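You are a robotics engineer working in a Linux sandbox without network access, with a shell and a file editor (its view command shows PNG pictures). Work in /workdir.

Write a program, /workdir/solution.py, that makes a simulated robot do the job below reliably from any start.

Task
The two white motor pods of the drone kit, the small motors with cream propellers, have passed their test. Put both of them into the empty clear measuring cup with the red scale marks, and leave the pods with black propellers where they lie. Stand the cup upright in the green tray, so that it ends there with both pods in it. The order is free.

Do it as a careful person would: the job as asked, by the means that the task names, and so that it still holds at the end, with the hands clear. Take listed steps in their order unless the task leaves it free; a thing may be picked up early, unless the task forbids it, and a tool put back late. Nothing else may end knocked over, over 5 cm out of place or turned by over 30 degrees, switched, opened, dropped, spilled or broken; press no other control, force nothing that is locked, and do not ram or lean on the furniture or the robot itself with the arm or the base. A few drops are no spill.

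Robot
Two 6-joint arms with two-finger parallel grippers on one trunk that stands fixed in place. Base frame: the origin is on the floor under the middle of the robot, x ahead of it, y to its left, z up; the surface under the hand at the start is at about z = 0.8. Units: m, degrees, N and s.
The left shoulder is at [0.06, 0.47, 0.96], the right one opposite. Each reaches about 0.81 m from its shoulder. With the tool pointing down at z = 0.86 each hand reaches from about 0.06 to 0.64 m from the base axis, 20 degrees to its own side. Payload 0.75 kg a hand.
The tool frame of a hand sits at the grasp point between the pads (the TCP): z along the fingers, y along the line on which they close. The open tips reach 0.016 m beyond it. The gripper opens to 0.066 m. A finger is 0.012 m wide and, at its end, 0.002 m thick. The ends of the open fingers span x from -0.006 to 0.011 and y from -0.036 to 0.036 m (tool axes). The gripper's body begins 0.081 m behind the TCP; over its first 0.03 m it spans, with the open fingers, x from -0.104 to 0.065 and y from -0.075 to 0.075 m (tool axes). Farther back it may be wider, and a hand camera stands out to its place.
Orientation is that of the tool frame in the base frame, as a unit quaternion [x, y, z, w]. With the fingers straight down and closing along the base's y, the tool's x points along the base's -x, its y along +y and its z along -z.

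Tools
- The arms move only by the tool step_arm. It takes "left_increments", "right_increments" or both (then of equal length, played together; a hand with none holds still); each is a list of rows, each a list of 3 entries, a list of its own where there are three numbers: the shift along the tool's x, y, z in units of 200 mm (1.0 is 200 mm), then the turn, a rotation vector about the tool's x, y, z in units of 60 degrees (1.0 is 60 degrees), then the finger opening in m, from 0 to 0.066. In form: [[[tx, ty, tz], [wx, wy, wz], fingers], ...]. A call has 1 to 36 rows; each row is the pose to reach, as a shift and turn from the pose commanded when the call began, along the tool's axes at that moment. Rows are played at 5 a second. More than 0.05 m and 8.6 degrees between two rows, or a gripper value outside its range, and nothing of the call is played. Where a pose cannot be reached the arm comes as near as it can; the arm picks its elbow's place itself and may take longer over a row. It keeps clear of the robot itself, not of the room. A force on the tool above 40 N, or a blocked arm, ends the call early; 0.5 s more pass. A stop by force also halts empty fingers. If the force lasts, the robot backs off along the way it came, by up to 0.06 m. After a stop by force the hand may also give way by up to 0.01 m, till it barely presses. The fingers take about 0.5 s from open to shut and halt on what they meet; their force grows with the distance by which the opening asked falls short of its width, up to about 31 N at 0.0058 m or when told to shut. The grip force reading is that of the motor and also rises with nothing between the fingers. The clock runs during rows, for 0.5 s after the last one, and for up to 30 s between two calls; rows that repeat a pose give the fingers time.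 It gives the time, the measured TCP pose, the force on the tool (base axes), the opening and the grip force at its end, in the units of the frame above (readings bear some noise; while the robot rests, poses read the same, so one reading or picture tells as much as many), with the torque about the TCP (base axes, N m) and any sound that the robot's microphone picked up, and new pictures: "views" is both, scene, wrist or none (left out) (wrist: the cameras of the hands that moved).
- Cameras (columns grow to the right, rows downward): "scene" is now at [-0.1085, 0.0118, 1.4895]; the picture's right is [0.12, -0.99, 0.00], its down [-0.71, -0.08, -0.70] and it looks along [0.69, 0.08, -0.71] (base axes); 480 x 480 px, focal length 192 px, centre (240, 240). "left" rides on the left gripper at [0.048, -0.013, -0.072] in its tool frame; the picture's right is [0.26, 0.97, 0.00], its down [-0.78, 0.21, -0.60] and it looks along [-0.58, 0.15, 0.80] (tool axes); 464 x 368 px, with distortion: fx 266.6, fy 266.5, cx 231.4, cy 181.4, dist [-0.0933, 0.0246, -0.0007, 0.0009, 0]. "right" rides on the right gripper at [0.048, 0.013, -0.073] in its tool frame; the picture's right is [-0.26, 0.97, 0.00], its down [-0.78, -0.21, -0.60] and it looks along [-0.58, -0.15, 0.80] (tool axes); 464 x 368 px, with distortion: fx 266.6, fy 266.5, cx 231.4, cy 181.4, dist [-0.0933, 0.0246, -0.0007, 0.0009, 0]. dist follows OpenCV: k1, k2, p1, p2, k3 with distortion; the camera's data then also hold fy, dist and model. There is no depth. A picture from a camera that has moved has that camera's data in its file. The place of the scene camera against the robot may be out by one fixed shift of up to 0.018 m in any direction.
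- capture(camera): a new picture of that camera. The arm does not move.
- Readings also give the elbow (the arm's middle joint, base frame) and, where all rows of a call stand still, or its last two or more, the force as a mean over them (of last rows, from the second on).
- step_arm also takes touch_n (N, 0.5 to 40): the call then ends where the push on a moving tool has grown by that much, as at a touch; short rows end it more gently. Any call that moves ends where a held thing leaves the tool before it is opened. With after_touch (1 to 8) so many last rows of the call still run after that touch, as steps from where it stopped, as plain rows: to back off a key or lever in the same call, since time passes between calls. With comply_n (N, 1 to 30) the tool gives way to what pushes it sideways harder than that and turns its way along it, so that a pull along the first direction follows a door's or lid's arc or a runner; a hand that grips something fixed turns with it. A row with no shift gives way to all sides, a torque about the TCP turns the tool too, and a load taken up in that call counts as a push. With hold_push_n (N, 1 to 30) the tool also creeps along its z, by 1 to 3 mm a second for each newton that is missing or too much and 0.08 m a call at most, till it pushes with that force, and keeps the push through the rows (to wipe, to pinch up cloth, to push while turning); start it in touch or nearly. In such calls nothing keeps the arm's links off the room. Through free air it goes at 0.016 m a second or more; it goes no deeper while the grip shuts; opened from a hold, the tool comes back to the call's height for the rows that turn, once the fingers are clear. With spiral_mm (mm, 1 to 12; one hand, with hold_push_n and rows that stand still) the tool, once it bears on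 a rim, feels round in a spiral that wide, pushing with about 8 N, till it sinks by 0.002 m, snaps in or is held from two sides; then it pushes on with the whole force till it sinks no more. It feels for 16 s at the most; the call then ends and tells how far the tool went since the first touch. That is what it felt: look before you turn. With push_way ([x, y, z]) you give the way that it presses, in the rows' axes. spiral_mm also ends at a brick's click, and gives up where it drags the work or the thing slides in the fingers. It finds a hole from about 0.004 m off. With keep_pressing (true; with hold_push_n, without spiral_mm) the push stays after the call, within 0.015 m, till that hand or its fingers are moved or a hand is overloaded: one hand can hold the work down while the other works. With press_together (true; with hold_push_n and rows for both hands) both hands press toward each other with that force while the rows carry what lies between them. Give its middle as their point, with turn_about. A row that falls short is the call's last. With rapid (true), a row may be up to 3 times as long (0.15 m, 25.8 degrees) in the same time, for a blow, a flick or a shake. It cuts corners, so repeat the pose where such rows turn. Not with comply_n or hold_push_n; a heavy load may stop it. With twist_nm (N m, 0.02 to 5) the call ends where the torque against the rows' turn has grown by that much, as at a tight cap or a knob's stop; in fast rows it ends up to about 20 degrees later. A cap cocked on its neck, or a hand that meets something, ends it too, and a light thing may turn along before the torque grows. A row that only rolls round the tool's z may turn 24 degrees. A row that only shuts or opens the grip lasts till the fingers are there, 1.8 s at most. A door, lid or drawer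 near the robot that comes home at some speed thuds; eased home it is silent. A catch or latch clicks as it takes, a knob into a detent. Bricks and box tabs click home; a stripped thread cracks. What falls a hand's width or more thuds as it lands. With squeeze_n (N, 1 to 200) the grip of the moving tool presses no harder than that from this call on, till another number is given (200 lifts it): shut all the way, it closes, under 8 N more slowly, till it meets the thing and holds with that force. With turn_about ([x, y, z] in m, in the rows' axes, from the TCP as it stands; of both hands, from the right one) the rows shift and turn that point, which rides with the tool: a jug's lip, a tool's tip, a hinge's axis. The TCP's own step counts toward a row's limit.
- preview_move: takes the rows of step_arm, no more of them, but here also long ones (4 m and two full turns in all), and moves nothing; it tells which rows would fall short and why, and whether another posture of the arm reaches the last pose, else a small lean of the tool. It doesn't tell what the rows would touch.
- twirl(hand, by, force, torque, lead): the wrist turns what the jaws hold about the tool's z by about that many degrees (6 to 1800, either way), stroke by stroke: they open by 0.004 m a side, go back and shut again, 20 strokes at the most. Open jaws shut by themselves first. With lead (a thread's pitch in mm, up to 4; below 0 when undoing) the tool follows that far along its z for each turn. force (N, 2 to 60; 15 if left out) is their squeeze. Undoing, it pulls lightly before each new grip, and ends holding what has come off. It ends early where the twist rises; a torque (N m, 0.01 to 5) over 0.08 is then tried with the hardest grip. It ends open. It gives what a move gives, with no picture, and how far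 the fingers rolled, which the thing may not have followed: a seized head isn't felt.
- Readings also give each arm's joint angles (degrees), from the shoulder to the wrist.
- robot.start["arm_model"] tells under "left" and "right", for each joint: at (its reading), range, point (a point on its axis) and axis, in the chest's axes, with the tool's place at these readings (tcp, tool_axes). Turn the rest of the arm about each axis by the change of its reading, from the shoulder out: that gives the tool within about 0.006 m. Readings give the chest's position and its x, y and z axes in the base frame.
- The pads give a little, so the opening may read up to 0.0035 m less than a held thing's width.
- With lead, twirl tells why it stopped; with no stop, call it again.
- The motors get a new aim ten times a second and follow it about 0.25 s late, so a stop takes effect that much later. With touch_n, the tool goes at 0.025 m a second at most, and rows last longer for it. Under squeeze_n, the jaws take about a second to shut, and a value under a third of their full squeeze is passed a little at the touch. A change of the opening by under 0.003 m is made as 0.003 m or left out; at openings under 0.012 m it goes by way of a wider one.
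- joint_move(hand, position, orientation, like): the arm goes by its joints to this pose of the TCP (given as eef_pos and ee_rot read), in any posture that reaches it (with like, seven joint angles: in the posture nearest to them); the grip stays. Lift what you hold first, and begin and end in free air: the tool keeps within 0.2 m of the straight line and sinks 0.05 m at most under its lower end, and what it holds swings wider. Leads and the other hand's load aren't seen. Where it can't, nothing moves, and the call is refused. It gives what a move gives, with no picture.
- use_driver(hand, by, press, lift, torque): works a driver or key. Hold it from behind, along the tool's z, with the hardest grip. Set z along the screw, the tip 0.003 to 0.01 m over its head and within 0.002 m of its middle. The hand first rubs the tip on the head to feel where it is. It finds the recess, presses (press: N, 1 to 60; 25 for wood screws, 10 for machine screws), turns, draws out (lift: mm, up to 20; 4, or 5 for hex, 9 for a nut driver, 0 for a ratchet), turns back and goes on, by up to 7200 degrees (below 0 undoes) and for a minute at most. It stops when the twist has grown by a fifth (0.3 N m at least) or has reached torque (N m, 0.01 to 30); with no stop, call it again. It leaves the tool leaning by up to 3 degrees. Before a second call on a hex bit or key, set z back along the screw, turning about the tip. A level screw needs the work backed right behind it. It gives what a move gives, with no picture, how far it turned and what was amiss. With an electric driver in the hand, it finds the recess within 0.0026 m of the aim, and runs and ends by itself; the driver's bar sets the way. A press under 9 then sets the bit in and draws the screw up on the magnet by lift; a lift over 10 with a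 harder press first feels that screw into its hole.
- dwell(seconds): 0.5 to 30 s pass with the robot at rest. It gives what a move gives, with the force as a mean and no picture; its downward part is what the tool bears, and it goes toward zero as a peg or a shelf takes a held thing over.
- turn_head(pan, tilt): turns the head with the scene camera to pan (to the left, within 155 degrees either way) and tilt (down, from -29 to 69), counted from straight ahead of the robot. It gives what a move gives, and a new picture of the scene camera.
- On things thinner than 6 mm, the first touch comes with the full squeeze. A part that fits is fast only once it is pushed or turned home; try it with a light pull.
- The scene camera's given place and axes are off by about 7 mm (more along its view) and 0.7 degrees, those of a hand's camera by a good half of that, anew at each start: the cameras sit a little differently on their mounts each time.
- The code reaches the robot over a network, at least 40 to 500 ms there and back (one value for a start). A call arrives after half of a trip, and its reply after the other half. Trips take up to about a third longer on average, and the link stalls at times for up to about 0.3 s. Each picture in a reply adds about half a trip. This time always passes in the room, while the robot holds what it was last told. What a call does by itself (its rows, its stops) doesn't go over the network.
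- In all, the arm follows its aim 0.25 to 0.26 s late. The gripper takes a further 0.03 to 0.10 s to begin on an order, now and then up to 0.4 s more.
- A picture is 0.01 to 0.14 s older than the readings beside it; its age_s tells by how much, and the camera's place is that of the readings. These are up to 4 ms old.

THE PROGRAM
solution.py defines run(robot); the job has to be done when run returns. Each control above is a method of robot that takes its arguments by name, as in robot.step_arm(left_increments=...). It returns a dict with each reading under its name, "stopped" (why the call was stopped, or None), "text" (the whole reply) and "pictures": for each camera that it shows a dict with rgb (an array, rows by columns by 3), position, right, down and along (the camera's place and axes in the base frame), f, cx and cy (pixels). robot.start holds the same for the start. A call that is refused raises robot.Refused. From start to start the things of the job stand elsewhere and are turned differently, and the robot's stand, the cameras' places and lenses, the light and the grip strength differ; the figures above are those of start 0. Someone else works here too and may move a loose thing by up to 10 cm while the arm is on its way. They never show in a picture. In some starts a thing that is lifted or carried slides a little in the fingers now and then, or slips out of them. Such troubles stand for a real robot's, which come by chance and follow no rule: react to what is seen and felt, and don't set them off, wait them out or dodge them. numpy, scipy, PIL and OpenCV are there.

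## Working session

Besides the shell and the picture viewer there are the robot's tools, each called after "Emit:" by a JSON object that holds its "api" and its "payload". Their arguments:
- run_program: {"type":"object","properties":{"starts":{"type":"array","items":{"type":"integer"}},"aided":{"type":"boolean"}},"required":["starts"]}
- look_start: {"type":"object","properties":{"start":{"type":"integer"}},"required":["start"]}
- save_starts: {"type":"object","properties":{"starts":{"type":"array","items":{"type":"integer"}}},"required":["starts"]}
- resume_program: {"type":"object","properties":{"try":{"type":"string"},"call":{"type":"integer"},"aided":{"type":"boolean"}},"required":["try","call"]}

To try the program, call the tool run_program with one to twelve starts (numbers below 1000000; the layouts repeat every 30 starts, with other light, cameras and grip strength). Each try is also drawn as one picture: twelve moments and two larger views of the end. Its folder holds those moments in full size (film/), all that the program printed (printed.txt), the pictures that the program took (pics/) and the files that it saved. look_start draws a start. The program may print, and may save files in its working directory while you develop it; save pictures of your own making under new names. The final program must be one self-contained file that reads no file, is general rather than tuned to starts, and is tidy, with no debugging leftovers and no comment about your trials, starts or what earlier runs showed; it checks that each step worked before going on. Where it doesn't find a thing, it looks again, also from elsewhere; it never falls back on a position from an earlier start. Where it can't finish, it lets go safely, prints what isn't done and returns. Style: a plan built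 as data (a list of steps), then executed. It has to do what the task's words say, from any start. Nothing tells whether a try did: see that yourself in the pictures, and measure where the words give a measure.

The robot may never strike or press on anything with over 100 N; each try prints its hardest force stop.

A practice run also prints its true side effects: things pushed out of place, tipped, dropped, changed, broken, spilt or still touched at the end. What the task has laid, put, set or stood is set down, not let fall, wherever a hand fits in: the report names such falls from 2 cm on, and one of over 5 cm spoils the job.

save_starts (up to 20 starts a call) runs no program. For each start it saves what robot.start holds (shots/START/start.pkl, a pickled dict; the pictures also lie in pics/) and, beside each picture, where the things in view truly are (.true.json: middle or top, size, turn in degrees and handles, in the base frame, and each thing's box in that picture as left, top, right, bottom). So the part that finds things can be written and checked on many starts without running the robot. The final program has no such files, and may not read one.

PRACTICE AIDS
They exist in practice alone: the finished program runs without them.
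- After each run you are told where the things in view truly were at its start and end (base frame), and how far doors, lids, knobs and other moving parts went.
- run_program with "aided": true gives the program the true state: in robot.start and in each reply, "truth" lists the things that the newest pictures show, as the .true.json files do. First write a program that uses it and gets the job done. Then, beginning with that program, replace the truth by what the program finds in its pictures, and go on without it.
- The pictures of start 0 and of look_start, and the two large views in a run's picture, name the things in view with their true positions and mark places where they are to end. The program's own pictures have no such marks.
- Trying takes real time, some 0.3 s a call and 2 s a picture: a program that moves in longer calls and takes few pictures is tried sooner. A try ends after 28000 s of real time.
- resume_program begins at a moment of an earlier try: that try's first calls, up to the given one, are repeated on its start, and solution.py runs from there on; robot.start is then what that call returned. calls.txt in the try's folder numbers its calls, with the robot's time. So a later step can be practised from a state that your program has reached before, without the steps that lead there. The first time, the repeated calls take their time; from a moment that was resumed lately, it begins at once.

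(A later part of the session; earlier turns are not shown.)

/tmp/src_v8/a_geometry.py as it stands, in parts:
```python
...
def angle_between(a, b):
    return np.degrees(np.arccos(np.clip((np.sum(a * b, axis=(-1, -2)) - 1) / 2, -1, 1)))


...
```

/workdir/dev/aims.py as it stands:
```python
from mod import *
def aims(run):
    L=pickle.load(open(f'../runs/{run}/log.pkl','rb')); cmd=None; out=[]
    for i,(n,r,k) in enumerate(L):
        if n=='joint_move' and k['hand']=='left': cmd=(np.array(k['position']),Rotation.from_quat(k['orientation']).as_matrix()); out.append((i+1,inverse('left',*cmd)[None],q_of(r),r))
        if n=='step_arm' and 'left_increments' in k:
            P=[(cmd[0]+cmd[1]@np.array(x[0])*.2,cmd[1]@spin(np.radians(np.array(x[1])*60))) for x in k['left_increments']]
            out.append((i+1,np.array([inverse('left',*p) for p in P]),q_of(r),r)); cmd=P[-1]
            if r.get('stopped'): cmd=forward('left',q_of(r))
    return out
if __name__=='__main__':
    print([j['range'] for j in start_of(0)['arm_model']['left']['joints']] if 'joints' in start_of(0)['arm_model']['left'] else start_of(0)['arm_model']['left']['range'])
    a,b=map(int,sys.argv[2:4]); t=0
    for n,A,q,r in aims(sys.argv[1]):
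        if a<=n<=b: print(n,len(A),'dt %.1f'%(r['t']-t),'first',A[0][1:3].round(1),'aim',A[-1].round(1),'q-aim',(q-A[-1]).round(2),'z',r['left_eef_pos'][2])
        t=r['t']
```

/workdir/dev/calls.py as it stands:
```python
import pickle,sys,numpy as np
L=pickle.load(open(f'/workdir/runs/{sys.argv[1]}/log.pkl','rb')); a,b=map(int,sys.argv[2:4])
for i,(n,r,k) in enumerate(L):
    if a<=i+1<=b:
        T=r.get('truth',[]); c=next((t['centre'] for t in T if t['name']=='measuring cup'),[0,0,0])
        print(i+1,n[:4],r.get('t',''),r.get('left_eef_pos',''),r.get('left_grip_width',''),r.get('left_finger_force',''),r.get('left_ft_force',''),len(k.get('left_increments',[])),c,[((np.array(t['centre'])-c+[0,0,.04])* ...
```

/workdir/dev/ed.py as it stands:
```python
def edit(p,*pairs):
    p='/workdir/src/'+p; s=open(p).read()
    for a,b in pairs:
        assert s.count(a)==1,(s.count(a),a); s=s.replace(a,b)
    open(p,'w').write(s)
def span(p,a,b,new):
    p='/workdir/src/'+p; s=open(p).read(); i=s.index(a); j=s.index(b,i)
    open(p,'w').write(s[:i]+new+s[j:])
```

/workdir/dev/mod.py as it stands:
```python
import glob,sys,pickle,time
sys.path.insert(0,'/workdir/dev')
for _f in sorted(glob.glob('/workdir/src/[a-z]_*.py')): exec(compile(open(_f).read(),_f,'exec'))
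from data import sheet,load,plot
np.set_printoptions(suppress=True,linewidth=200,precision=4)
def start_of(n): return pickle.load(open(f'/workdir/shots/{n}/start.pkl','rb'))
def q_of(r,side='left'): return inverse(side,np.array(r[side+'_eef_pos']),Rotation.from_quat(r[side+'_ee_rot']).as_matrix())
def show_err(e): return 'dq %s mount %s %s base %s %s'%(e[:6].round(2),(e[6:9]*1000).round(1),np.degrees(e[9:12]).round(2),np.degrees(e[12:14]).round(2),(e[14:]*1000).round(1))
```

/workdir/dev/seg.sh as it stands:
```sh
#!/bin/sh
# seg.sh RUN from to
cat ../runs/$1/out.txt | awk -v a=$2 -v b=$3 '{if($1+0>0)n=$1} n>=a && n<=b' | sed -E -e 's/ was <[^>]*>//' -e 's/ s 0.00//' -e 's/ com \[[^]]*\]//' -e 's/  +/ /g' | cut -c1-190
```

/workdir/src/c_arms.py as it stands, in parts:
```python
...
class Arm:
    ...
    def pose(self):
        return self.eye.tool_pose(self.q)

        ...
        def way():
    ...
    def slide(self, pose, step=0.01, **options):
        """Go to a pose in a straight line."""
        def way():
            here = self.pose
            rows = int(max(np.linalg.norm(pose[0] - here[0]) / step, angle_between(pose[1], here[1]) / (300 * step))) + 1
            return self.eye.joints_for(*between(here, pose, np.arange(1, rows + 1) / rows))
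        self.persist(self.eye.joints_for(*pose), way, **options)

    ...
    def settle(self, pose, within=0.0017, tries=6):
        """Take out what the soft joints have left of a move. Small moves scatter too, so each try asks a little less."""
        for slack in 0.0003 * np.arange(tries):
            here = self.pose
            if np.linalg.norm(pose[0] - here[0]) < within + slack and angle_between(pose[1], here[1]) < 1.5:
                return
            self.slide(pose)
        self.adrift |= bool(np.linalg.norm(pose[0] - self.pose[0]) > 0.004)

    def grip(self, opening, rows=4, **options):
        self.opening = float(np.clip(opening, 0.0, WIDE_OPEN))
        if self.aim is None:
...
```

```bash
cd /workdir/dev; ./seg.sh 041_start95 40 90; python aims.py 041_start95 44 62; python calls.py 041_start95 44 62 | cut -c1-200
```

```text
41 t88 tray [ 0.277 -0.0105 0.8 ] 81 0.8475
41 t88 STEP take hold of the cup
46 t108 confirm 0.9769 2
 ## moved 49 measuring cup [0.321, 0.16, 0.84] [0.302, 0.181, 0.84] 0
STOPPED 53 stopped in row 5 (left hand): the force on the tool passed its limit at 40 N (the readings 0.0659 [ 17. 15. 0. 138. 93. 62. -149.]
 settle (0.0025,) {} 15.2 calls 7 left [-15.5 4.2 -1.5]
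57 t127 confirm 0.2282 1
PRINT Trying to take hold of the cup: the cup may have been moved.
57 t127 STEP take hold of the cup
61 t136 confirm 0.2157 2
PRINT Trying to take hold of the cup: the cup may have been moved.
61 t136 STEP find the cup and see what is in it
73 t159 cup [0.3018 0.1731 0.8 ] 0.7426 lately [0.3013 0.1728 0.8 ] 0.6917
73 t159 STEP find the green tray
80 t174 tray [ 0.2772 -0.0106 0.8 ] 81 0.8504
80 t174 STEP take hold of the cup
82 t181 confirm 0.978 2
 settle (0.0025,) {} 2.0 calls 0 left [0.5 1.1 1.6]
85 t188 confirm 0.8687 1
 settle () {} 0.9 calls 0 left [0. 0.4 0.8]
88 t196 shut on cup 0.0523 22.5
 TRUE cup [0.304, 0.177, 0.84] 0 [[274.0, -125.0, 16.0]]
88 t196 STEP stand the cup in the tray
 ## moved 89 measuring cup [0.304, 0.177, 0.84] [0.305, 0.178, 0.875] 0
 ## moved 90 measuring cup [0.305, 0.178, 0.875] [0.294, 0.105, 0.877] 0
 ## moved 91 measuring cup [0.294, 0.105, 0.877] [0.279, -0.004, 0.878] 0
 settle (0.003, 2) {} 2.0 calls 0 left [ 0.6 -1.7 -0.7]
[[-175.0, 175.0], [-104.0, 70.0], [0.0, 0.0], [2.0, 178.0], [-175.0, 175.0], [-105.0, 126.0], [-175.0, 175.0]]
44 22 dt 4.9 first [  1.8 104.7] aim [  36.5   -1.4  112.6   15.3   47.1 -110.5] q-aim [ 0.24  1.89  0.1  -0.07 -0.05  0.13] z 0.9577
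45 13 dt 3.2 first [ -1.5 113. ] aim [  31.6   -2.7  116.7   18.2   47.1 -156.9] q-aim [-0.12  1.8   0.13  0.03 -0.04 -0.31] z 0.9452
47 22 dt 5.1 first [ -2.6 116.7] aim [  17.     2.7  136.2   82.7   60.5 -134.8] q-aim [-0.07  0.04  0.01 -0.49 -0.22 -0.34] z 0.9408
48 1 dt 0.8 first [  2.7 136.2] aim [  17.     2.7  136.2   82.7   60.5 -134.8] q-aim [-0.09  0.12  0.06 -0.48 -0.12 -0.32] z 0.9404
49 10 dt 2.5 first [  2.8 136.1] aim [  17.    15.9  138.2   91.9   60.3 -152.6] q-aim [-0.27 -1.84 -0.23  0.14  1.07  2.89] z 0.8897
50 5 dt 1.6 first [ 15.1 138.2] aim [  17.    16.8  138.5   91.4   60.2 -153.8] q-aim [-0.45 -2.32 -0.45  0.81  1.73  3.92] z 0.8889
51 5 dt 1.6 first [ 15.6 138.4] aim [  17.3   16.8  138.7   90.9   59.2 -153.8] q-aim [-0.6  -2.25 -0.68  1.54  2.56  4.38] z 0.8884
52 5 dt 1.5 first [ 15.6 138.7] aim [  17.5   16.8  138.9   90.7   59.2 -153.8] q-aim [-0.7  -2.2  -0.85  1.92  2.52  4.46] z 0.8881
53 5 dt 1.5 first [ 15.7 138.9] aim [  17.6   16.8  139.1   90.7   59.2 -153.8] q-aim [-0.64 -2.17 -0.97  2.37  2.64  4.68] z 0.8887
54 5 dt 1.6 first [ 15.7 139. ] aim [  16.9   16.8  139.1   90.7   59.2 -153.8] q-aim [-0.18 -2.36 -0.78  2.04  2.55  4.4 ] z 0.8884
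55 5 dt 1.6 first [ 15.5 139.1] aim [  17.6   16.8  139.1   90.7   59.2 -153.8] q-aim [-0.6  -2.45 -0.72  2.06  2.34  4.55] z 0.8882
56 5 dt 1.5 first [ 15.4 139.1] aim [  17.    16.8  137.4   90.7   59.2 -153.8] q-aim [ 0.28 -2.59  0.04  1.02  2.    3.54] z 0.8898
58 7 dt 3.1 first [ 12.8 137.1] aim [  17.     3.3  135.7   84.8   60.6 -137.5] q-aim [ 0.24  0.86  0.7  -0.15 -0.53 -0.31] z 0.9363
59 1 dt 0.8 first [  3.5 136. ] aim [  17.2    3.5  136.    84.7   60.1 -137.7] q-aim [-0.07  0.71  0.24 -0.29  0.2  -0.09] z 0.9366
60 19 dt 4.4 first [  3.2 135.6] aim [  32.4   -0.4  116.2   18.1   46.1 -157.9] q-aim [-0.06  0.07  0.62 -0.05  0.44  0.19] z 0.9417
62 11 dt 3.0 first [ -0.3 116.2] aim [  43.9   11.5   97.4   -2.1   71.2 -103.2] q-aim [-0.31 -0.17  1.15  0.08 -0.56 -0.34] z 0.941
44 step 104.9 [0.3636, 0.1958, 0.9577] 0.0659 0.0 [12.2, -10.6, -1.5] 22 [0.321, 0.16, 0.84] [[257, -108, 16]] 
45 step 108.1 [0.3654, 0.2295, 0.9452] 0.0659 0.0 [12.7, -8.4, -0.3] 13 [0.321, 0.16, 0.84] [[257, -108, 16]] 
46 capt      0 [0.321, 0.16, 0.84] [[257, -108, 16]] 
47 step 113.2 [0.3143, 0.2128, 0.9408] 0.0659 0.0 [2.1, -1.4, 5.5] 22 [0.321, 0.16, 0.84] [[257, -108, 16]] 
48 step 114.0 [0.3139, 0.2129, 0.9404] 0.0659 0.1 [2.3, 0.2, 4.3] 1 [0.321, 0.16, 0.84] [[257, -108, 16]] 
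49 step 116.5 [0.3174, 0.2096, 0.8897] 0.0659 0.4 [-4.7, 8.7, 31.2] 10 [0.302, 0.181, 0.84] [[276, -129, 16]] 
50 step 118.1 [0.3171, 0.2098, 0.8889] 0.0659 0.0 [-5.4, 7.4, 34.1] 5 [0.302, 0.181, 0.84] [[276, -129, 16]] 
51 step 119.7 [0.3172, 0.2094, 0.8884] 0.0659 0.0 [1.6, 7.7, 36.8] 5 [0.302, 0.18, 0.84] [[276, -128, 16]] 
52 step 121.2 [0.3171, 0.2091, 0.8881] 0.0659 0.0 [6.6, 4.0, 37.2] 5 [0.302, 0.18, 0.84] [[276, -128, 16]] 
53 step 122.7 [0.3169, 0.208, 0.8887] 0.0659 0.0 [-3.1, -0.1, 2.0] 5 [0.302, 0.179, 0.84] [[276, -127, 16]] stopped in row 5 (left hand): the force on the too
54 step 124.3 [0.3161, 0.2094, 0.8884] 0.0659 0.2 [6.1, 1.3, 29.3] 5 [0.302, 0.179, 0.84] [[276, -127, 16]] 
55 step 125.9 [0.3153, 0.2087, 0.8882] 0.0659 0.1 [0.9, 4.7, 29.1] 5 [0.301, 0.179, 0.841] [[277, -127, 15]] 
56 step 127.4 [0.3177, 0.2067, 0.8898] 0.0659 0.2 [-10.9, 5.8, 28.7] 5 [0.302, 0.178, 0.84] [[276, -126, 16]] 
57 capt      0 [0.302, 0.178, 0.84] [[276, -126, 16]] 
58 step 130.5 [0.3171, 0.2098, 0.9363] 0.0659 0.1 [0.0, -1.1, -10.8] 7 [0.303, 0.177, 0.84] [[275, -125, 16]] 
59 join 131.3 [0.3174, 0.2099, 0.9366] 0.0659 0.0 [0.0, 1.5, 0.1] 0 [0.303, 0.177, 0.84] [[275, -125, 16]] 
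60 step 135.7 [0.3633, 0.2246, 0.9417] 0.0659 0.1 [-9.5, 7.4, -0.9] 19 [0.303, 0.177, 0.84] [[275, -125, 16]] 
61 capt      0 [0.303, 0.177, 0.84] [[275, -125, 16]] 
62 step 138.7 [0.3527, 0.2006, 0.941] 0.0659 0.0 [-9.5, 10.1, -2.8] 11 [0.303, 0.177, 0.84] [[275, -125, 16]] 
```

```bash
cd /workdir/dev; python - <<'E'
from ed import *
edit('c_arms.py',('''        for slack in 0.0003 * np.arange(tries):
            here = self.pose
            if np.linalg.norm(pose[0] - here[0]) < within + slack and angle_between(pose[1], here[1]) < 1.5:
                return
            self.slide(pose)
''','''        for slack in 0.0003 * np.arange(tries):
            here = self.pose
            off = np.linalg.norm(pose[0] - here[0])
            if off < within + slack and angle_between(pose[1], here[1]) < 1.5:
                return
            self.slide(pose)
            if off > 0.008 and np.linalg.norm(self.pose[0] - here[0]) < 0.002:
                break  # Something is in the way.
'''))
E
./mk.sh dbg.py
```

```text
(no output)
```

Emit:
{"api": "run_program", "payload": {"starts": [97,98,99,100,101,102,103], "aided": true}}

```text
start 97: the program ran to its end; ended at 502 s after 205 calls; force stops 0; side effects: none; picture: runs/042_start97/film.png
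truly, at the start (base frame, m): white clockwise motor pod middle [0.654, 0.169, 0.82], turned 2.0 degrees; measuring cup middle [0.353, 0.25, 0.84], turned 4.0 degrees; white clockwise motor pod middle [0.578, 0.102, 0.816], turned -63.0 degrees; green pass tray top [0.356, -0.114, 0.803], turned 18.0 degrees; pass tray middle [0.356, -0.114, 0.811], turned 18.0 degrees; arm card middle [0.497, 0.234, 0.804], turned 177.0 degrees; zip bag middle [0.508, 0.118, 0.803], its own corners [[0.462, 0.15, 0.804], [0.458, 0.092, 0.805], [0.552, 0.086, 0.802], [0.556, 0.144, 0.805]], 100% lying open; charging lead middle [0.507, 0.12, 0.801]; guide cover middle [0.56, 0.24, 0.803], turned to -0.0 degrees (shut 0.0, open 178.0); build guide middle [0.56, 0.24, 0.802], turned -86.0 degrees; parts list middle [0.565, 0.239, 0.8], its own corners [[0.487, 0.287, 0.8], [0.494, 0.18, 0.8], [0.644, 0.19, 0.8], [0.636, 0.298, 0.8]], 100% lying open; arm card middle [0.532, -0.025, 0.801], turned -88.0 degrees; arm card middle [0.591, 0.231, 0.806], turned 180.0 degrees; hub power key middle [0.523, 0.423, 0.806], slid to -0.0 (shut 0.0, open 0.002); black anticlockwise motor pod middle [0.589, 0.166, 0.821], turned 87.0 degrees; arm card middle [0.597, 0.242, 0.804], turned -180.0 degrees
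truly, at the end (base frame, m): white clockwise motor pod middle [0.35, -0.124, 0.879], turned -116.0 degrees; measuring cup middle [0.358, -0.115, 0.844], turned 3.0 degrees; white clockwise motor pod middle [0.364, -0.116, 0.864], turned -97.0 degrees; green pass tray top [0.356, -0.114, 0.803], turned 18.0 degrees; guide cover middle [0.56, 0.24, 0.803], turned to -0.0 degrees (shut 0.0, open 178.0); build guide middle [0.56, 0.24, 0.802], turned -87.0 degrees; arm card middle [0.591, 0.231, 0.806], turned 180.0 degrees; arm card middle [0.597, 0.242, 0.804], turned -180.0 degrees; charger start key middle [0.603, -0.436, 0.833], slid to -0.0 (shut 0.0, open 0.002); arm card middle [0.497, 0.234, 0.804], turned 177.0 degrees; charger mode slider middle [0.602, -0.366, 0.838], slid to 0.0 (shut 0.0, open 0.032); black anticlockwise motor pod middle [0.589, 0.166, 0.821], turned 87.0 degrees; mixing pot middle [0.7, 0.3, 0.82], turned -90.0 degrees; flight cell middle [0.518, -0.458, 0.804], turned 19.0 degrees; flight cell middle [0.51, -0.402, 0.804], turned 6.0 degrees; cell charger middle [0.64, -0.4, 0.817], turned -90.0 degrees
truly, parts that move: guide cover turns from 0 (shut) to 178 (open) degrees: -0 at the start, -0 to -0 on the way, -0 at the end; hub power key slides from 0 (shut) to 2 (open) mm: -0 at the start, -0 to -0 on the way, -0 at the end; throttle dial turns from 0 (shut) to 120 (open) degrees: 0 at the start, 0 to 0 on the way, 0 at the end; propeller turns from 0 (shut) to 360 (open) degrees: 1.3 at the start, 1.3 to 1.3 on the way, 1.3 at the end; propeller turns from 0 (shut) to 360 (open) degrees: 0 at the start, 0 to 0 on the way, 0 at the end; propeller turns from 0 (shut) to 360 (open) degrees: 0 at the start, 0 to 0 on the way, 0 at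 the end; charger mode slider slides from 0 (shut) to 32 (open) mm: 0 at the start, 0 to 0 on the way, 0 at the end; bench scale tare button slides from 0 (shut) to 2 (open) mm: -0 at the start, -0 to -0 on the way, -0 at the end
Both white pods are in the cup, and the cup stands in the tray.

start 98: the program ran to its end; ended at 486 s after 210 calls; force stops 0; side effects: none; picture: runs/042_start98/film.png
truly, at the start (base frame, m): white clockwise motor pod middle [0.654, 0.169, 0.82], turned 2.0 degrees; measuring cup middle [0.418, 0.187, 0.84], turned 98.0 degrees; white clockwise motor pod middle [0.578, 0.102, 0.816], turned -63.0 degrees; green pass tray top [0.307, -0.05, 0.803], turned 52.0 degrees; pass tray middle [0.307, -0.05, 0.811], turned 52.0 degrees; arm card middle [0.497, 0.234, 0.804], turned 177.0 degrees; micro plug middle [0.478, 0.106, 0.802], turned -93.0 degrees; zip bag middle [0.508, 0.118, 0.803], its own corners [[0.462, 0.15, 0.804], [0.458, 0.092, 0.805], [0.552, 0.086, 0.802], [0.556, 0.144, 0.805]], 100% lying open; charging lead middle [0.507, 0.12, 0.801]; guide cover middle [0.56, 0.241, 0.803], turned to -0.0 degrees (shut 0.0, open 178.0); build guide middle [0.56, 0.241, 0.802], turned -86.0 degrees; parts list middle [0.565, 0.239, 0.8], its own corners [[0.487, 0.288, 0.8], [0.494, 0.18, 0.8], [0.644, 0.191, 0.8], [0.636, 0.298, 0.8]], 100% lying open; black anticlockwise motor pod middle [0.589, 0.166, 0.821], turned 87.0 degrees; arm card middle [0.591, 0.231, 0.806], turned 180.0 degrees; propeller middle [0.586, 0.123, 0.821], turned to 0.0 degrees (shut 0.0, open 360.0); arm card middle [0.597, 0.242, 0.804], turned -180.0 degrees
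truly, at the end (base frame, m): white clockwise motor pod middle [0.295, -0.061, 0.879], turned -110.0 degrees; measuring cup middle [0.307, -0.051, 0.844], turned 98.0 degrees; white clockwise motor pod middle [0.312, -0.052, 0.865], turned -121.0 degrees; green pass tray top [0.307, -0.05, 0.803], turned 52.0 degrees; guide cover middle [0.56, 0.241, 0.803], turned to -0.0 degrees (shut 0.0, open 178.0); arm card middle [0.591, 0.231, 0.806], turned 180.0 degrees; arm card middle [0.497, 0.234, 0.804], turned 177.0 degrees; black anticlockwise motor pod middle [0.589, 0.166, 0.821], turned 87.0 degrees; charger start key middle [0.603, -0.436, 0.833], slid to -0.0 (shut 0.0, open 0.002); charger mode slider middle [0.602, -0.366, 0.838], slid to 0.0 (shut 0.0, open 0.032); mixing pot middle [0.7, 0.3, 0.82], turned -90.0 degrees; flight hub middle [0.55, 0.45, 0.809], turned -90.0 degrees; cell charger middle [0.64, -0.4, 0.817], turned -90.0 degrees; flight cell middle [0.518, -0.458, 0.804], turned 19.0 degrees; flight cell middle [0.51, -0.402, 0.804], turned 6.0 degrees; zip bag middle [0.508, 0.118, 0.803], its own corners [[0.462, 0.15, 0.804], [0.458, 0.092, 0.805], [0.552, 0.086, 0.804], [0.556, 0.144, 0.805]], 100% lying open
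truly, parts that move: guide cover turns from 0 (shut) to 178 (open) degrees: -0 at the start, -0 to -0 on the way, -0 at the end; propeller turns from 0 (shut) to 360 (open) degrees: 0 at the start, -6.7 to 4.7 on the way, 0 at the end; charger start key slides from 0 (shut) to 2 (open) mm: -0 at the start, -0 to -0 on the way, -0 at the end; throttle dial turns from 0 (shut) to 120 (open) degrees: 0 at the start, 0 to 0 on the way, 0 at the end; propeller turns from 0 (shut) to 360 (open) degrees: 1.3 at the start, 1.3 to 1.3 on the way, 1.3 at the end; propeller turns from 0 (shut) to 360 (open) degrees: 0 at the start, 0 to 0 on the way, 0 at the end; propeller turns from 0 (shut) to 360 (open) degrees: 0 at the start, 0 to 0 on the way, 0 at the end; charger mode slider slides from 0 (shut) to 32 (open) mm: 0 at the start, 0 to 0 on the way, 0 at the end
Trying to take hold of the cup: the cup may have been moved.
Trying to put it into the cup as well: the pod has slid in the fingers.
Both white pods are in the cup, and the cup stands in the tray.

start 99: the program ran to its end; ended at 740 s after 289 calls; force stops 0; side effects: none; picture: runs/042_start99/film.png
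truly, at the start (base frame, m): white clockwise motor pod middle [0.654, 0.169, 0.82], turned 2.0 degrees; measuring cup middle [0.395, 0.281, 0.84], turned -121.0 degrees; white clockwise motor pod middle [0.578, 0.102, 0.816], turned -63.0 degrees; green pass tray top [0.347, -0.142, 0.803], turned 100.0 degrees; pass tray middle [0.347, -0.142, 0.811], turned 100.0 degrees; arm card middle [0.532, -0.025, 0.801], turned -88.0 degrees; micro plug middle [0.478, 0.106, 0.802], turned -93.0 degrees; arm card middle [0.497, 0.234, 0.804], turned 177.0 degrees; zip bag middle [0.508, 0.118, 0.803], its own corners [[0.462, 0.15, 0.804], [0.458, 0.092, 0.805], [0.552, 0.086, 0.802], [0.556, 0.144, 0.805]], 100% lying open; charging lead middle [0.507, 0.12, 0.801]; USB plug middle [0.518, 0.124, 0.803], turned -124.0 degrees; throttle dial middle [0.6, -0.22, 0.852], turned to 0.0 degrees (shut 0.0, open 120.0); guide cover middle [0.56, 0.24, 0.803], turned to -0.0 degrees (shut 0.0, open 178.0); build guide middle [0.56, 0.24, 0.802], turned -86.0 degrees; propeller middle [0.586, 0.123, 0.821], turned to 0.0 degrees (shut 0.0, open 360.0); black anticlockwise motor pod middle [0.589, 0.166, 0.821], turned 87.0 degrees
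truly, at the end (base frame, m): white clockwise motor pod middle [0.331, -0.146, 0.88], turned -113.0 degrees; measuring cup middle [0.341, -0.135, 0.844], turned -120.0 degrees; white clockwise motor pod middle [0.347, -0.138, 0.864], turned -115.0 degrees; green pass tray top [0.347, -0.142, 0.803], turned 100.0 degrees; guide cover middle [0.56, 0.24, 0.803], turned to -0.0 degrees (shut 0.0, open 178.0); charger start key middle [0.603, -0.436, 0.833], slid to -0.0 (shut 0.0, open 0.002); charger mode slider middle [0.602, -0.366, 0.838], slid to 0.0 (shut 0.0, open 0.032); arm card middle [0.591, 0.231, 0.806], turned 180.0 degrees; arm card middle [0.497, 0.234, 0.804], turned 177.0 degrees; flight cell middle [0.518, -0.458, 0.804], turned 19.0 degrees; flight cell middle [0.51, -0.402, 0.804], turned 6.0 degrees; cell charger middle [0.64, -0.4, 0.817], turned -90.0 degrees; mixing pot middle [0.7, 0.3, 0.82], turned -90.0 degrees; flight cell middle [0.51, -0.514, 0.804], turned 32.0 degrees; flight hub middle [0.55, 0.45, 0.809], turned -90.0 degrees; zip bag middle [0.508, 0.118, 0.803], its own corners [[0.462, 0.15, 0.804], [0.458, 0.092, 0.805], [0.552, 0.086, 0.804], [0.556, 0.144, 0.805]], 100% lying open
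truly, parts that move: throttle dial turns from 0 (shut) to 120 (open) degrees: 0 at the start, 0 to 0 on the way, 0 at the end; guide cover turns from 0 (shut) to 178 (open) degrees: -0 at the start, -0 to -0 on the way, -0 at the end; propeller turns from 0 (shut) to 360 (open) degrees: 0 at the start, 0 to 12.2 on the way, 12.2 at the end; bench scale tare button slides from 0 (shut) to 2 (open) mm: -0 at the start, -0 to -0 on the way, -0 at the end; propeller turns from 0 (shut) to 360 (open) degrees: 1.3 at the start, 1.3 to 1.3 on the way, 1.3 at the end; hub power key slides from 0 (shut) to 2 (open) mm: -0 at the start, -0 to -0 on the way, -0 at the end; propeller turns from 0 (shut) to 360 (open) degrees: 0 at the start, 0 to 0 on the way, 0 at the end; charger mode slider slides from 0 (shut) to 32 (open) mm: 0 at the start, 0 to 0 on the way, 0 at the end
Trying to take hold of the cup: the cup may have been moved.
Trying to take hold of the cup: the cup may have been moved.
Trying to find the cup and see what is in it: the cup has been moved.
Both white pods are in the cup, and the cup stands in the tray.

start 100: the program ran to its end; ended at 1748 s after 654 calls; force stops 0; side effects: none; picture: runs/042_start100/film.png
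truly, at the start (base frame, m): white clockwise motor pod middle [0.654, 0.069, 0.82], turned 2.0 degrees; measuring cup middle [0.414, 0.01, 0.84], turned -49.0 degrees; white clockwise motor pod middle [0.578, 0.002, 0.816], turned -63.0 degrees; green pass tray top [0.267, -0.1, 0.803], turned 13.0 degrees; pass tray middle [0.267, -0.1, 0.811], turned 13.0 degrees; torn arm card middle [0.516, 0.628, 0.801], turned -96.0 degrees; arm card middle [0.532, -0.125, 0.801], turned -88.0 degrees; zip bag middle [0.508, 0.018, 0.803], its own corners [[0.462, 0.05, 0.804], [0.458, -0.008, 0.805], [0.552, -0.014, 0.802], [0.556, 0.044, 0.805]], 100% lying open; charging lead middle [0.507, 0.02, 0.801]; USB plug middle [0.518, 0.024, 0.803], turned -124.0 degrees; reject tray middle [0.64, 0.8, 0.811], turned -90.0 degrees; propeller middle [0.586, 0.023, 0.821], turned to 0.0 degrees (shut 0.0, open 360.0); arm card middle [0.497, 0.134, 0.804], turned 177.0 degrees
truly, at the end (base frame, m): white clockwise motor pod middle [0.263, -0.101, 0.881], turned 165.0 degrees; measuring cup middle [0.267, -0.101, 0.844], turned -49.0 degrees; white clockwise motor pod middle [0.272, -0.102, 0.865], turned -112.0 degrees; green pass tray top [0.267, -0.1, 0.803], turned 13.0 degrees; throttle dial middle [0.6, -0.32, 0.852], turned to 0.0 degrees (shut 0.0, open 120.0); thrust stand middle [0.63, -0.28, 0.846], turned -90.0 degrees; thrust stand switch middle [0.666, -0.232, 0.841], turned to 0.0 degrees (shut 0.0, open 24.0); flight hub middle [0.55, 0.35, 0.809], turned -90.0 degrees; bench remote middle [0.679, 0.51, 0.814], turned -90.0 degrees; charger mode slider middle [0.602, -0.466, 0.838], slid to 0.0 (shut 0.0, open 0.032); flight cell middle [0.518, -0.446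, 0.804], turned -7.0 degrees; arm card middle [0.532, -0.125, 0.801], turned -88.0 degrees; flight cell middle [0.51, -0.502, 0.804], turned 6.0 degrees; cell charger middle [0.64, -0.5, 0.817], turned -90.0 degrees; teaspoon middle [0.67, -0.115, 0.807], turned -28.0 degrees; track tester middle [0.77, 0.32, 0.827], turned -90.0 degrees
truly, parts that move: propeller turns from 0 (shut) to 360 (open) degrees: 0 at the start, -0.1 to 21.5 on the way, 0 at the end; throttle dial turns from 0 (shut) to 120 (open) degrees: 0 at the start, 0 to 0 on the way, 0 at the end; thrust stand switch turns from 0 (shut) to 24 (open) degrees: 0 at the start, 0 to 0 on the way, 0 at the end; guide cover turns from 0 (shut) to 178 (open) degrees: -0 at the start, -0 to -0 on the way, -0 at the end; hub power key slides from 0 (shut) to 2 (open) mm: -0 at the start, -0 to -0 on the way, -0 at the end; charger mode slider slides from 0 (shut) to 32 (open) mm: 0 at the start, 0 to 0 on the way, 0 at the end; propeller turns from 0 (shut) to 360 (open) degrees: 0 at the start, -0.1 to 0 on the way, -0.1 at the end; propeller turns from 0 (shut) to 360 (open) degrees: 1.3 at the start, 1.3 to 1.3 on the way, 1.3 at the end
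Trying to find both white pods: a white pod is not to be seen.
Trying to find both white pods: a white pod is not to be seen.
Trying to find both white pods: a white pod is not to be seen.
Not done: could not find both white pods, nor do the steps after that.

start 101: the program ran to its end; ended at 495 s after 181 calls; force stops 1, the hardest at 40 N; side effects: none; picture: runs/042_start101/film.png
truly, at the start (base frame, m): measuring cup middle [0.227, 0.045, 0.84], turned 178.0 degrees; white clockwise motor pod middle [0.578, 0.002, 0.816], turned -63.0 degrees; green pass tray top [0.388, -0.19, 0.803], turned -97.0 degrees; pass tray middle [0.388, -0.19, 0.811], turned -97.0 degrees; torn arm card middle [0.515, 0.628, 0.801], turned -96.0 degrees; arm card middle [0.532, -0.124, 0.801], turned -88.0 degrees; zip bag middle [0.508, 0.018, 0.803], its own corners [[0.462, 0.05, 0.804], [0.458, -0.008, 0.805], [0.552, -0.014, 0.802], [0.556, 0.044, 0.805]], 100% lying open; charging lead middle [0.507, 0.02, 0.801]; throttle dial middle [0.6, -0.32, 0.852], turned to 0.0 degrees (shut 0.0, open 120.0); reject tray middle [0.64, 0.8, 0.811], turned -90.0 degrees; drone canopy middle [0.618, -0.039, 0.809], turned -90.0 degrees; remote throttle middle [0.642, 0.552, 0.836], slid to 0.0 (shut 0.0, open 0.036); thrust stand middle [0.63, -0.28, 0.846], turned -90.0 degrees; thrust stand switch middle [0.666, -0.232, 0.841], turned to 0.0 degrees (shut 0.0, open 24.0); arm card middle [0.497, 0.134, 0.804], turned 177.0 degrees; black anticlockwise motor pod middle [0.589, 0.066, 0.821], turned 87.0 degrees
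truly, at the end (base frame, m): white clockwise motor pod middle [0.385, -0.194, 0.874], turned -148.0 degrees; measuring cup middle [0.384, -0.192, 0.844], turned -162.0 degrees; white clockwise motor pod middle [0.378, -0.19, 0.865], turned -107.0 degrees; green pass tray top [0.388, -0.19, 0.803], turned -97.0 degrees; flight hub middle [0.55, 0.35, 0.809], turned -90.0 degrees; charger mode slider middle [0.602, -0.466, 0.838], slid to 0.0 (shut 0.0, open 0.032); flight cell middle [0.518, -0.446, 0.804], turned -7.0 degrees; flight cell middle [0.51, -0.502, 0.804], turned 6.0 degrees; throttle dial middle [0.6, -0.32, 0.852], turned to 0.0 degrees (shut 0.0, open 120.0); guide cover middle [0.56, 0.141, 0.803], turned to -0.0 degrees (shut 0.0, open 178.0); arm card middle [0.597, 0.142, 0.804], turned -180.0 degrees; mixing pot middle [0.7, 0.2, 0.82], turned -90.0 degrees; arm card middle [0.591, 0.131, 0.806], turned 180.0 degrees; arm card middle [0.497, 0.134, 0.804], turned 177.0 degrees; charger start key middle [0.603, -0.536, 0.833], slid to -0.0 (shut 0.0, open 0.002); flight cell middle [0.518, -0.558, 0.804], turned 19.0 degrees
truly, parts that move: throttle dial turns from 0 (shut) to 120 (open) degrees: 0 at the start, 0 to 0 on the way, 0 at the end; remote throttle slides from 0 (shut) to 36 (open) mm: 0 at the start, 0 to 0 on the way, 0 at the end; thrust stand switch turns from 0 (shut) to 24 (open) degrees: 0 at the start, 0 to 0 on the way, 0 at the end; guide cover turns from 0 (shut) to 178 (open) degrees: -0 at the start, -0 to -0 on the way, -0 at the end; propeller turns from 0 (shut) to 360 (open) degrees: 1.3 at the start, 0 to 11.3 on the way, 0.1 at the end; charger mode slider slides from 0 (shut) to 32 (open) mm: 0 at the start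, 0 to 0 on the way, 0 at the end; hub power key slides from 0 (shut) to 2 (open) mm: -0 at the start, -0 to -0 on the way, -0 at the end; propeller turns from 0 (shut) to 360 (open) degrees: 0 at the start, 0 to 0.1 on the way, 0.1 at the end
Both white pods are in the cup, and the cup stands in the tray.

start 102: the program ran to its end; ended at 549 s after 222 calls; force stops 0; side effects: none; picture: runs/042_start102/film.png
truly, at the start (base frame, m): white clockwise motor pod middle [0.654, 0.069, 0.82], turned 2.0 degrees; measuring cup middle [0.248, 0.001, 0.84], turned 136.0 degrees; white clockwise motor pod middle [0.578, 0.002, 0.816], turned -63.0 degrees; green pass tray top [0.347, -0.128, 0.803], turned -59.0 degrees; pass tray middle [0.347, -0.128, 0.811], turned -59.0 degrees; micro plug middle [0.478, 0.006, 0.802], turned -93.0 degrees; torn arm card middle [0.515, 0.628, 0.801], turned -96.0 degrees; zip bag middle [0.508, 0.018, 0.803], its own corners [[0.462, 0.05, 0.804], [0.458, -0.008, 0.805], [0.552, -0.014, 0.802], [0.556, 0.044, 0.805]], 100% lying open; charging lead middle [0.507, 0.02, 0.801]; arm card middle [0.532, -0.124, 0.801], turned -88.0 degrees; USB plug middle [0.518, 0.024, 0.803], turned -124.0 degrees; arm card middle [0.497, 0.134, 0.804], turned 177.0 degrees; propeller middle [0.586, 0.023, 0.821], turned to 0.0 degrees (shut 0.0, open 360.0); reject tray middle [0.64, 0.8, 0.811], turned -90.0 degrees; drone canopy middle [0.618, -0.039, 0.809], turned -90.0 degrees; black anticlockwise motor pod middle [0.589, 0.066, 0.821], turned 87.0 degrees
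truly, at the end (base frame, m): white clockwise motor pod middle [0.347, -0.133, 0.876], turned -150.0 degrees; measuring cup middle [0.347, -0.13, 0.844], turned 136.0 degrees; white clockwise motor pod middle [0.344, -0.131, 0.866], turned -109.0 degrees; green pass tray top [0.347, -0.128, 0.803], turned -59.0 degrees; flight hub middle [0.55, 0.35, 0.809], turned -90.0 degrees; charger mode slider middle [0.602, -0.466, 0.838], slid to 0.0 (shut 0.0, open 0.032); flight cell middle [0.518, -0.446, 0.804], turned -7.0 degrees; throttle dial middle [0.6, -0.32, 0.852], turned to 0.0 degrees (shut 0.0, open 120.0); guide cover middle [0.56, 0.141, 0.803], turned to -0.0 degrees (shut 0.0, open 178.0); arm card middle [0.597, 0.142, 0.804], turned -180.0 degrees; flight cell middle [0.51, -0.502, 0.804], turned 6.0 degrees; mixing pot middle [0.7, 0.2, 0.82], turned -90.0 degrees; arm card middle [0.591, 0.131, 0.806], turned 180.0 degrees; arm card middle [0.497, 0.134, 0.804], turned 177.0 degrees; charger start key middle [0.603, -0.536, 0.833], slid to -0.0 (shut 0.0, open 0.002); flight cell middle [0.518, -0.558, 0.804], turned 19.0 degrees
truly, parts that move: propeller turns from 0 (shut) to 360 (open) degrees: 0 at the start, 0 to 12.5 on the way, 1.3 at the end; charger mode slider slides from 0 (shut) to 32 (open) mm: 0 at the start, 0 to 0 on the way, 0 at the end; throttle dial turns from 0 (shut) to 120 (open) degrees: 0 at the start, 0 to 0 on the way, 0 at the end; thrust stand switch turns from 0 (shut) to 24 (open) degrees: 0 at the start, 0 to 0 on the way, 0 at the end; guide cover turns from 0 (shut) to 178 (open) degrees: -0 at the start, -0 to -0 on the way, -0 at the end; hub power key slides from 0 (shut) to 2 (open) mm: -0 at the start, -0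 to -0 on the way, -0 at the end; propeller turns from 0 (shut) to 360 (open) degrees: 0 at the start, 0 to 0 on the way, 0 at the end; propeller turns from 0 (shut) to 360 (open) degrees: 1.3 at the start, 1.3 to 1.3 on the way, 1.3 at the end
Trying to bring it over the cup: the cup may have been moved.
Both white pods are in the cup, and the cup stands in the tray.

start 103: the program ran to its end; ended at 515 s after 204 calls; force stops 0; side effects: none; picture: runs/042_start103/film.png
truly, at the start (base frame, m): white clockwise motor pod middle [0.654, 0.119, 0.82], turned 2.0 degrees; measuring cup middle [0.232, 0.078, 0.84], turned 0.0 degrees; white clockwise motor pod middle [0.578, 0.052, 0.816], turned -63.0 degrees; green pass tray top [0.425, -0.144, 0.803], turned 121.0 degrees; pass tray middle [0.425, -0.144, 0.811], turned 121.0 degrees; arm card middle [0.497, 0.184, 0.804], turned 177.0 degrees; zip bag middle [0.508, 0.068, 0.803], its own corners [[0.462, 0.1, 0.804], [0.458, 0.042, 0.805], [0.552, 0.036, 0.802], [0.556, 0.094, 0.805]], 100% lying open; charging lead middle [0.507, 0.07, 0.801]; USB plug middle [0.518, 0.074, 0.803], turned -124.0 degrees; arm card middle [0.532, -0.075, 0.801], turned -88.0 degrees; guide cover middle [0.56, 0.19, 0.803], turned to -0.0 degrees (shut 0.0, open 178.0); build guide middle [0.56, 0.19, 0.802], turned -86.0 degrees; black anticlockwise motor pod middle [0.589, 0.116, 0.821], turned 87.0 degrees; propeller middle [0.586, 0.073, 0.821], turned to 0.0 degrees (shut 0.0, open 360.0); arm card middle [0.591, 0.181, 0.806], turned 180.0 degrees; arm card middle [0.597, 0.192, 0.804], turned -180.0 degrees
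truly, at the end (base frame, m): white clockwise motor pod middle [0.429, -0.146, 0.875], turned -142.0 degrees; measuring cup middle [0.429, -0.144, 0.844], turned -1.0 degrees; white clockwise motor pod middle [0.422, -0.141, 0.866], turned -114.0 degrees; green pass tray top [0.425, -0.144, 0.803], turned 121.0 degrees; charger mode slider middle [0.602, -0.416, 0.838], slid to 0.0 (shut 0.0, open 0.032); charger start key middle [0.603, -0.486, 0.833], slid to -0.0 (shut 0.0, open 0.002); guide cover middle [0.56, 0.19, 0.803], turned to -0.0 degrees (shut 0.0, open 178.0); flight hub middle [0.55, 0.4, 0.809], turned -90.0 degrees; arm card middle [0.597, 0.192, 0.804], turned -180.0 degrees; arm card middle [0.591, 0.181, 0.806], turned 180.0 degrees; arm card middle [0.497, 0.184, 0.804], turned 177.0 degrees; flight cell middle [0.51, -0.452, 0.804], turned 6.0 degrees; flight cell middle [0.518, -0.396, 0.804], turned -7.0 degrees; mixing pot middle [0.7, 0.25, 0.82], turned -90.0 degrees; flight cell middle [0.518, -0.508, 0.804], turned 19.0 degrees; cell charger middle [0.64, -0.45, 0.817], turned -90.0 degrees
truly, parts that move: guide cover turns from 0 (shut) to 178 (open) degrees: -0 at the start, -0 to -0 on the way, -0 at the end; propeller turns from 0 (shut) to 360 (open) degrees: 0 at the start, 0 to 17.8 on the way, 0 at the end; throttle dial turns from 0 (shut) to 120 (open) degrees: 0 at the start, 0 to 0 on the way, 0 at the end; hub power key slides from 0 (shut) to 2 (open) mm: -0 at the start, -0 to -0 on the way, -0 at the end; charger mode slider slides from 0 (shut) to 32 (open) mm: 0 at the start, 0 to 0 on the way, 0 at the end; thrust stand switch turns from 0 (shut) to 24 (open) degrees: 0 at the start, 0 to 0 on the way, 0 at the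 end; bottom third parts cabinet drawer slides from 0 (shut) to 125 (open) mm: 0 at the start, 0 to 0 on the way, 0 at the end; propeller turns from 0 (shut) to 360 (open) degrees: 0 at the start, 0 to 0 on the way, 0 at the end
Both white pods are in the cup, and the cup stands in the tray.
```

```bash
cd /workdir/dev; ./seg.sh 042_start100 150 700 | grep -v "settle\|STEP\|hub err" | cut -c1-220 | head -120
```

```text
153 t397 cup [ 0.2865 -0.0962 0.803 ] 0.4683 lately [ 0.2869 -0.0968 0.803 ] 0.4562
153 t397 cup by pods [ 0.2865 -0.0962 0.803 ] 0.4693 
 <W hub [ 0.2953 -0.0854 0.8855] z [-0.12 -0.05 0.99] b -24 s 0.43 mid [ 5. -3. 63.] up [-0.09 0.09 0.99]>
153 t397 contents 
 <W hub [ 0.2952 -0.0855 0.8856] z [-0.12 -0.05 0.99] b -24 s 0.43 mid [ 5. -2. 63.] up [-0.1 0.09 0.99]>
 TRUE cup [0.267, -0.101, 0.844] 0 [[387.0, 170.0, 16.0], [5.0, -1.0, 61.0]]
160 t415 ready <W hub [0.6613 0.0989 0.8023] z [-0.04 1. -0.06] b 56 s 0.31> shift 0.0003572 0.3532
166 t427 shut 0.0025
 TRUE cup [0.267, -0.101, 0.844] 0 [[387.0, 170.0, 17.0], [5.0, -1.0, 61.0]]
169 t432 held <W hub [0.6574 0.098 0.8994] z [-0.03 0.99 -0.13] b 56> 0.4826 0.0025
172 t439 held <W hub [ 0.3688 -0.0863 0.9484] z [-0.89 0.33 -0.32] b 56> 0.4287 0.0025
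172 t439 confirm 0.802 2
176 t449 held <W hub [ 0.2878 -0.1132 0.9435] z [-0.1 -0.25 0.96] b 56 mid [ -6. -1. 125.] up [ 0.13 -0.23 0.96]> 0.292 0.0025
176 t449 confirm 1 1
180 t455 held <W hub [ 0.288 -0.1137 0.9144] z [-0.1 -0.24 0.97] b 56 mid [-6. -1. 95.] up [ 0.13 -0.23 0.97]> 0.3652 0.0025
180 t455 confirm 1 1
181 t458 release <W hub [ 0.288 -0.1145 0.9016] z [-0.1 -0.24 0.97] b 56 mid [-6. -2. 83.] up [ 0.13 -0.23 0.97]>
 TRUE cup [0.267, -0.101, 0.844] 0 [[-9.0, 0.0, 82.0], [5.0, -1.0, 61.0]]
195 t490 cup [ 0.2864 -0.0967 0.803 ] 0.431 lately [ 0.2868 -0.0973 0.803 ] 0.458
195 t490 cup by pods [ 0.2864 -0.0967 0.803 ] 0.4287 
 <W hub [ 0.2934 -0.1183 0.8906] z [ 0.08 -0.46 0.88] b 72 s 0.32 mid [-3. -3. 77.] up [ 0.42 -0.22 0.88]>
195 t490 contents 
 <W hub [ 0.2935 -0.1184 0.8905] z [ 0.08 -0.46 0.88] b 72 s 0.32 mid [-3. -3. 77.] up [ 0.42 -0.22 0.88]>
 TRUE cup [0.267, -0.101, 0.844] 0 [[-4.0, 0.0, 77.0], [5.0, -1.0, 61.0]]
204 t516 contents 
 <W hub [ 0.2935 -0.1184 0.8905] z [ 0.08 -0.47 0.88] b 72 s 0.33 mid [-3. -3. 78.] up [ 0.42 -0.22 0.88]>
 TRUE cup [0.267, -0.101, 0.844] 0 [[-4.0, 0.0, 77.0], [5.0, -1.0, 61.0]]
213 t543 contents 
 <W hub [ 0.2935 -0.1183 0.8905] z [ 0.08 -0.47 0.88] b 72 s 0.34 mid [-3. -3. 78.] up [ 0.42 -0.21 0.88]>
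 TRUE cup [0.267, -0.101, 0.844] 0 [[-4.0, 0.0, 77.0], [5.0, -1.0, 61.0]]
226 t578 pods at [ 0.2864 -0.0967 0.82 ] []
239 t609 pods at [ 0.2864 -0.0967 0.82 ] []
PRINT Trying to find both white pods: a white pod is not to be seen.
267 t674 cup [ 0.2864 -0.0962 0.803 ] 0.4213 lately [ 0.2874 -0.0972 0.803 ] 0.4409
267 t674 cup by pods [ 0.2864 -0.0962 0.803 ] 0.4235 
 <W hub [ 0.2936 -0.1184 0.8905] z [ 0.08 -0.47 0.88] b 72 s 0.35 mid [-3. -3. 78.] up [ 0.42 -0.21 0.88]>
267 t674 contents 
 <W hub [ 0.2936 -0.1184 0.8905] z [ 0.08 -0.47 0.88] b 72 s 0.35 mid [-3. -3. 78.] up [ 0.42 -0.21 0.88]>
 TRUE cup [0.267, -0.101, 0.844] 0 [[-4.0, 0.0, 77.0], [5.0, -1.0, 61.0]]
276 t701 contents 
 <W hub [ 0.2935 -0.1185 0.8905] z [ 0.08 -0.47 0.88] b 72 s 0.35 mid [-3. -3. 78.] up [ 0.42 -0.21 0.88]>
 TRUE cup [0.267, -0.101, 0.844] 0 [[-4.0, 0.0, 77.0], [5.0, -1.0, 61.0]]
285 t728 contents 
 <W hub [ 0.2935 -0.1184 0.8906] z [ 0.08 -0.47 0.88] b 72 s 0.35 mid [-3. -3. 78.] up [ 0.42 -0.21 0.88]>
 TRUE cup [0.267, -0.101, 0.844] 0 [[-4.0, 0.0, 77.0], [5.0, -1.0, 61.0]]
298 t762 pods at [ 0.2864 -0.0962 0.82 ] []
311 t794 pods at [ 0.2864 -0.0962 0.82 ] []
323 t831 pods at [ 0.28 -0.118 0.82 ] []
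336 t868 pods at [ 0.28 -0.118 0.82 ] []
349 t904 pods at [0.564 0.354 0.82 ] []
362 t937 pods at [0.564 0.354 0.82 ] []
377 t981 pods at [0.612 0.086 0.82 ] 
 <b hub [0.6188 0.0955 0.805 ] z [ 0.94 0.34 -0.04] b 54 s 0.38>
 <b hub [0.6662 0.0162 0.8035] z [-0.09 -0.99 -0.1 ] b 52 s 0.37>
389 t1012 pods at [0.612 0.086 0.82 ] 
 <b hub [0.6664 0.0163 0.8034] z [-0.08 -0.99 -0.11] b 54 s 0.35>
 <b hub [0.6188 0.0955 0.8051] z [ 0.94 0.34 -0.03] b 54 s 0.33>
PRINT Trying to find both white pods: a white pod is not to be seen.
421 t1097 cup [ 0.2557 -0.0922 0.803 ] 0.5068 lately [ 0.2553 -0.0914 0.803 ] 0.5243
421 t1097 contents 
 <W hub [ 0.263 -0.1146 0.891 ] z [ 0.07 -0.48 0.88] b 72 s 0.41 mid [-3. -3. 78.] up [ 0.42 -0.23 0.88]>
 TRUE cup [0.267, -0.101, 0.844] 0 [[-4.0, 0.0, 77.0], [5.0, -1.0, 61.0]]
429 t1120 contents 
 <W hub [ 0.263 -0.1143 0.8907] z [ 0.08 -0.48 0.87] b 72 s 0.40 mid [-3. -3. 78.] up [ 0.43 -0.23 0.87]>
 TRUE cup [0.267, -0.101, 0.844] 0 [[-4.0, 0.0, 77.0], [5.0, -1.0, 61.0]]
437 t1142 contents 
 <W hub [ 0.2629 -0.1142 0.8905] z [ 0.08 -0.48 0.87] b 72 s 0.40 mid [-3. -3. 78.] up [ 0.44 -0.23 0.87]>
 TRUE cup [0.267, -0.101, 0.844] 0 [[-4.0, 0.0, 77.0], [5.0, -1.0, 61.0]]
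444 t1165 tray [ 0.256 -0.0912 0.8 ] 15 0.695
456 t1191 pods at [ 0.2557 -0.0922 0.82 ] []
471 t1230 pods at [ 0.2557 -0.0922 0.82 ] []
484 t1267 pods at [0.578 0.092 0.82 ] 
 <b hub [0.5877 0.0993 0.8054] z [ 0.94 0.35 -0.05] b 58 s 0.35>
 <b hub [0.6352 0.0201 0.8034] z [-0.09 -0.99 -0.12] b 52 s 0.30>
498 t1308 pods at [0.578 0.092 0.82 ] 
 <b hub [0.5876 0.0991 0.805 ] z [ 0.93 0.35 -0.05] b 58 s 0.35>
 <b hub [0.635 0.0202 0.8034] z [-0.09 -0.99 -0.12] b 54 s 0.26>
510 t1346 pods at [ 0.262 -0.106 0.82 ] []
525 t1386 pods at [ 0.262 -0.106 0.82 ] []
539 t1426 pods at [ 0.666 -0.116 0.82 ] []
552 t1458 pods at [ 0.666 -0.116 0.82 ] []
PRINT Trying to find both white pods: a white pod is not to be seen.
582 t1529 cup [ 0.2559 -0.0926 0.803 ] 0.504 lately [ 0.2545 -0.0921 0.803 ] 0.4932
582 t1529 contents 
 <W hub [ 0.2628 -0.1147 0.8906] z [ 0.08 -0.48 0.88] b 72 s 0.39 mid [-3. -3. 78.] up [ 0.43 -0.22 0.88]>
 TRUE cup [0.267, -0.101, 0.844] 0 [[-4.0, 0.0, 77.0], [5.0, -1.0, 61.0]]
590 t1553 contents 
 <W hub [ 0.2628 -0.1146 0.8906] z [ 0.08 -0.48 0.87] b 72 s 0.38 mid [-3. -3. 78.] up [ 0.43 -0.22 0.87]>
 TRUE cup [0.267, -0.101, 0.844] 0 [[-4.0, 0.0, 77.0], [5.0, -1.0, 61.0]]
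598 t1577 contents 
 <W hub [ 0.2628 -0.1146 0.8904] z [ 0.09 -0.48 0.87] b 72 s 0.38 mid [-3. -3. 78.] up [ 0.44 -0.22 0.87]>
 TRUE cup [0.267, -0.101, 0.844] 0 [[-4.0, 0.0, 77.0], [5.0, -1.0, 61.0]]
611 t1616 pods at [ 0.2559 -0.0926 0.82 ] []
624 t1650 pods at [ 0.2559 -0.0926 0.82 ] []
637 t1690 pods at [0.576 0.094 0.82 ] 
 <b hub [0.5876 0.0992 0.8051] z [ 0.94 0.35 -0.05] b 58 s 0.34>
 <b hub [0.6351 0.0201 0.8028] z [-0.1 -0.99 -0.12] b 52 s 0.32>
651 t1726 pods at [0.576 0.094 0.82 ] 
 <b hub [0.5874 0.0992 0.805 ] z [ 0.93 0.35 -0.05] b 60 s 0.35>
 <b hub [0.635 0.0203 0.8033] z [-0.09 -0.99 -0.12] b 54 s 0.26>
PRINT Not done: could not find both white pods, nor do the steps after that.
end 654 1748.0 cpu 418.14906301499997 [ 0.0001 -0.2894 -0.252 3.7624 1.7888 0.7543 -0.0007 -0.0006 -0.0014 -0.0033 -0.0025 0.0002 0.0063 0.0088 0.0013]
```

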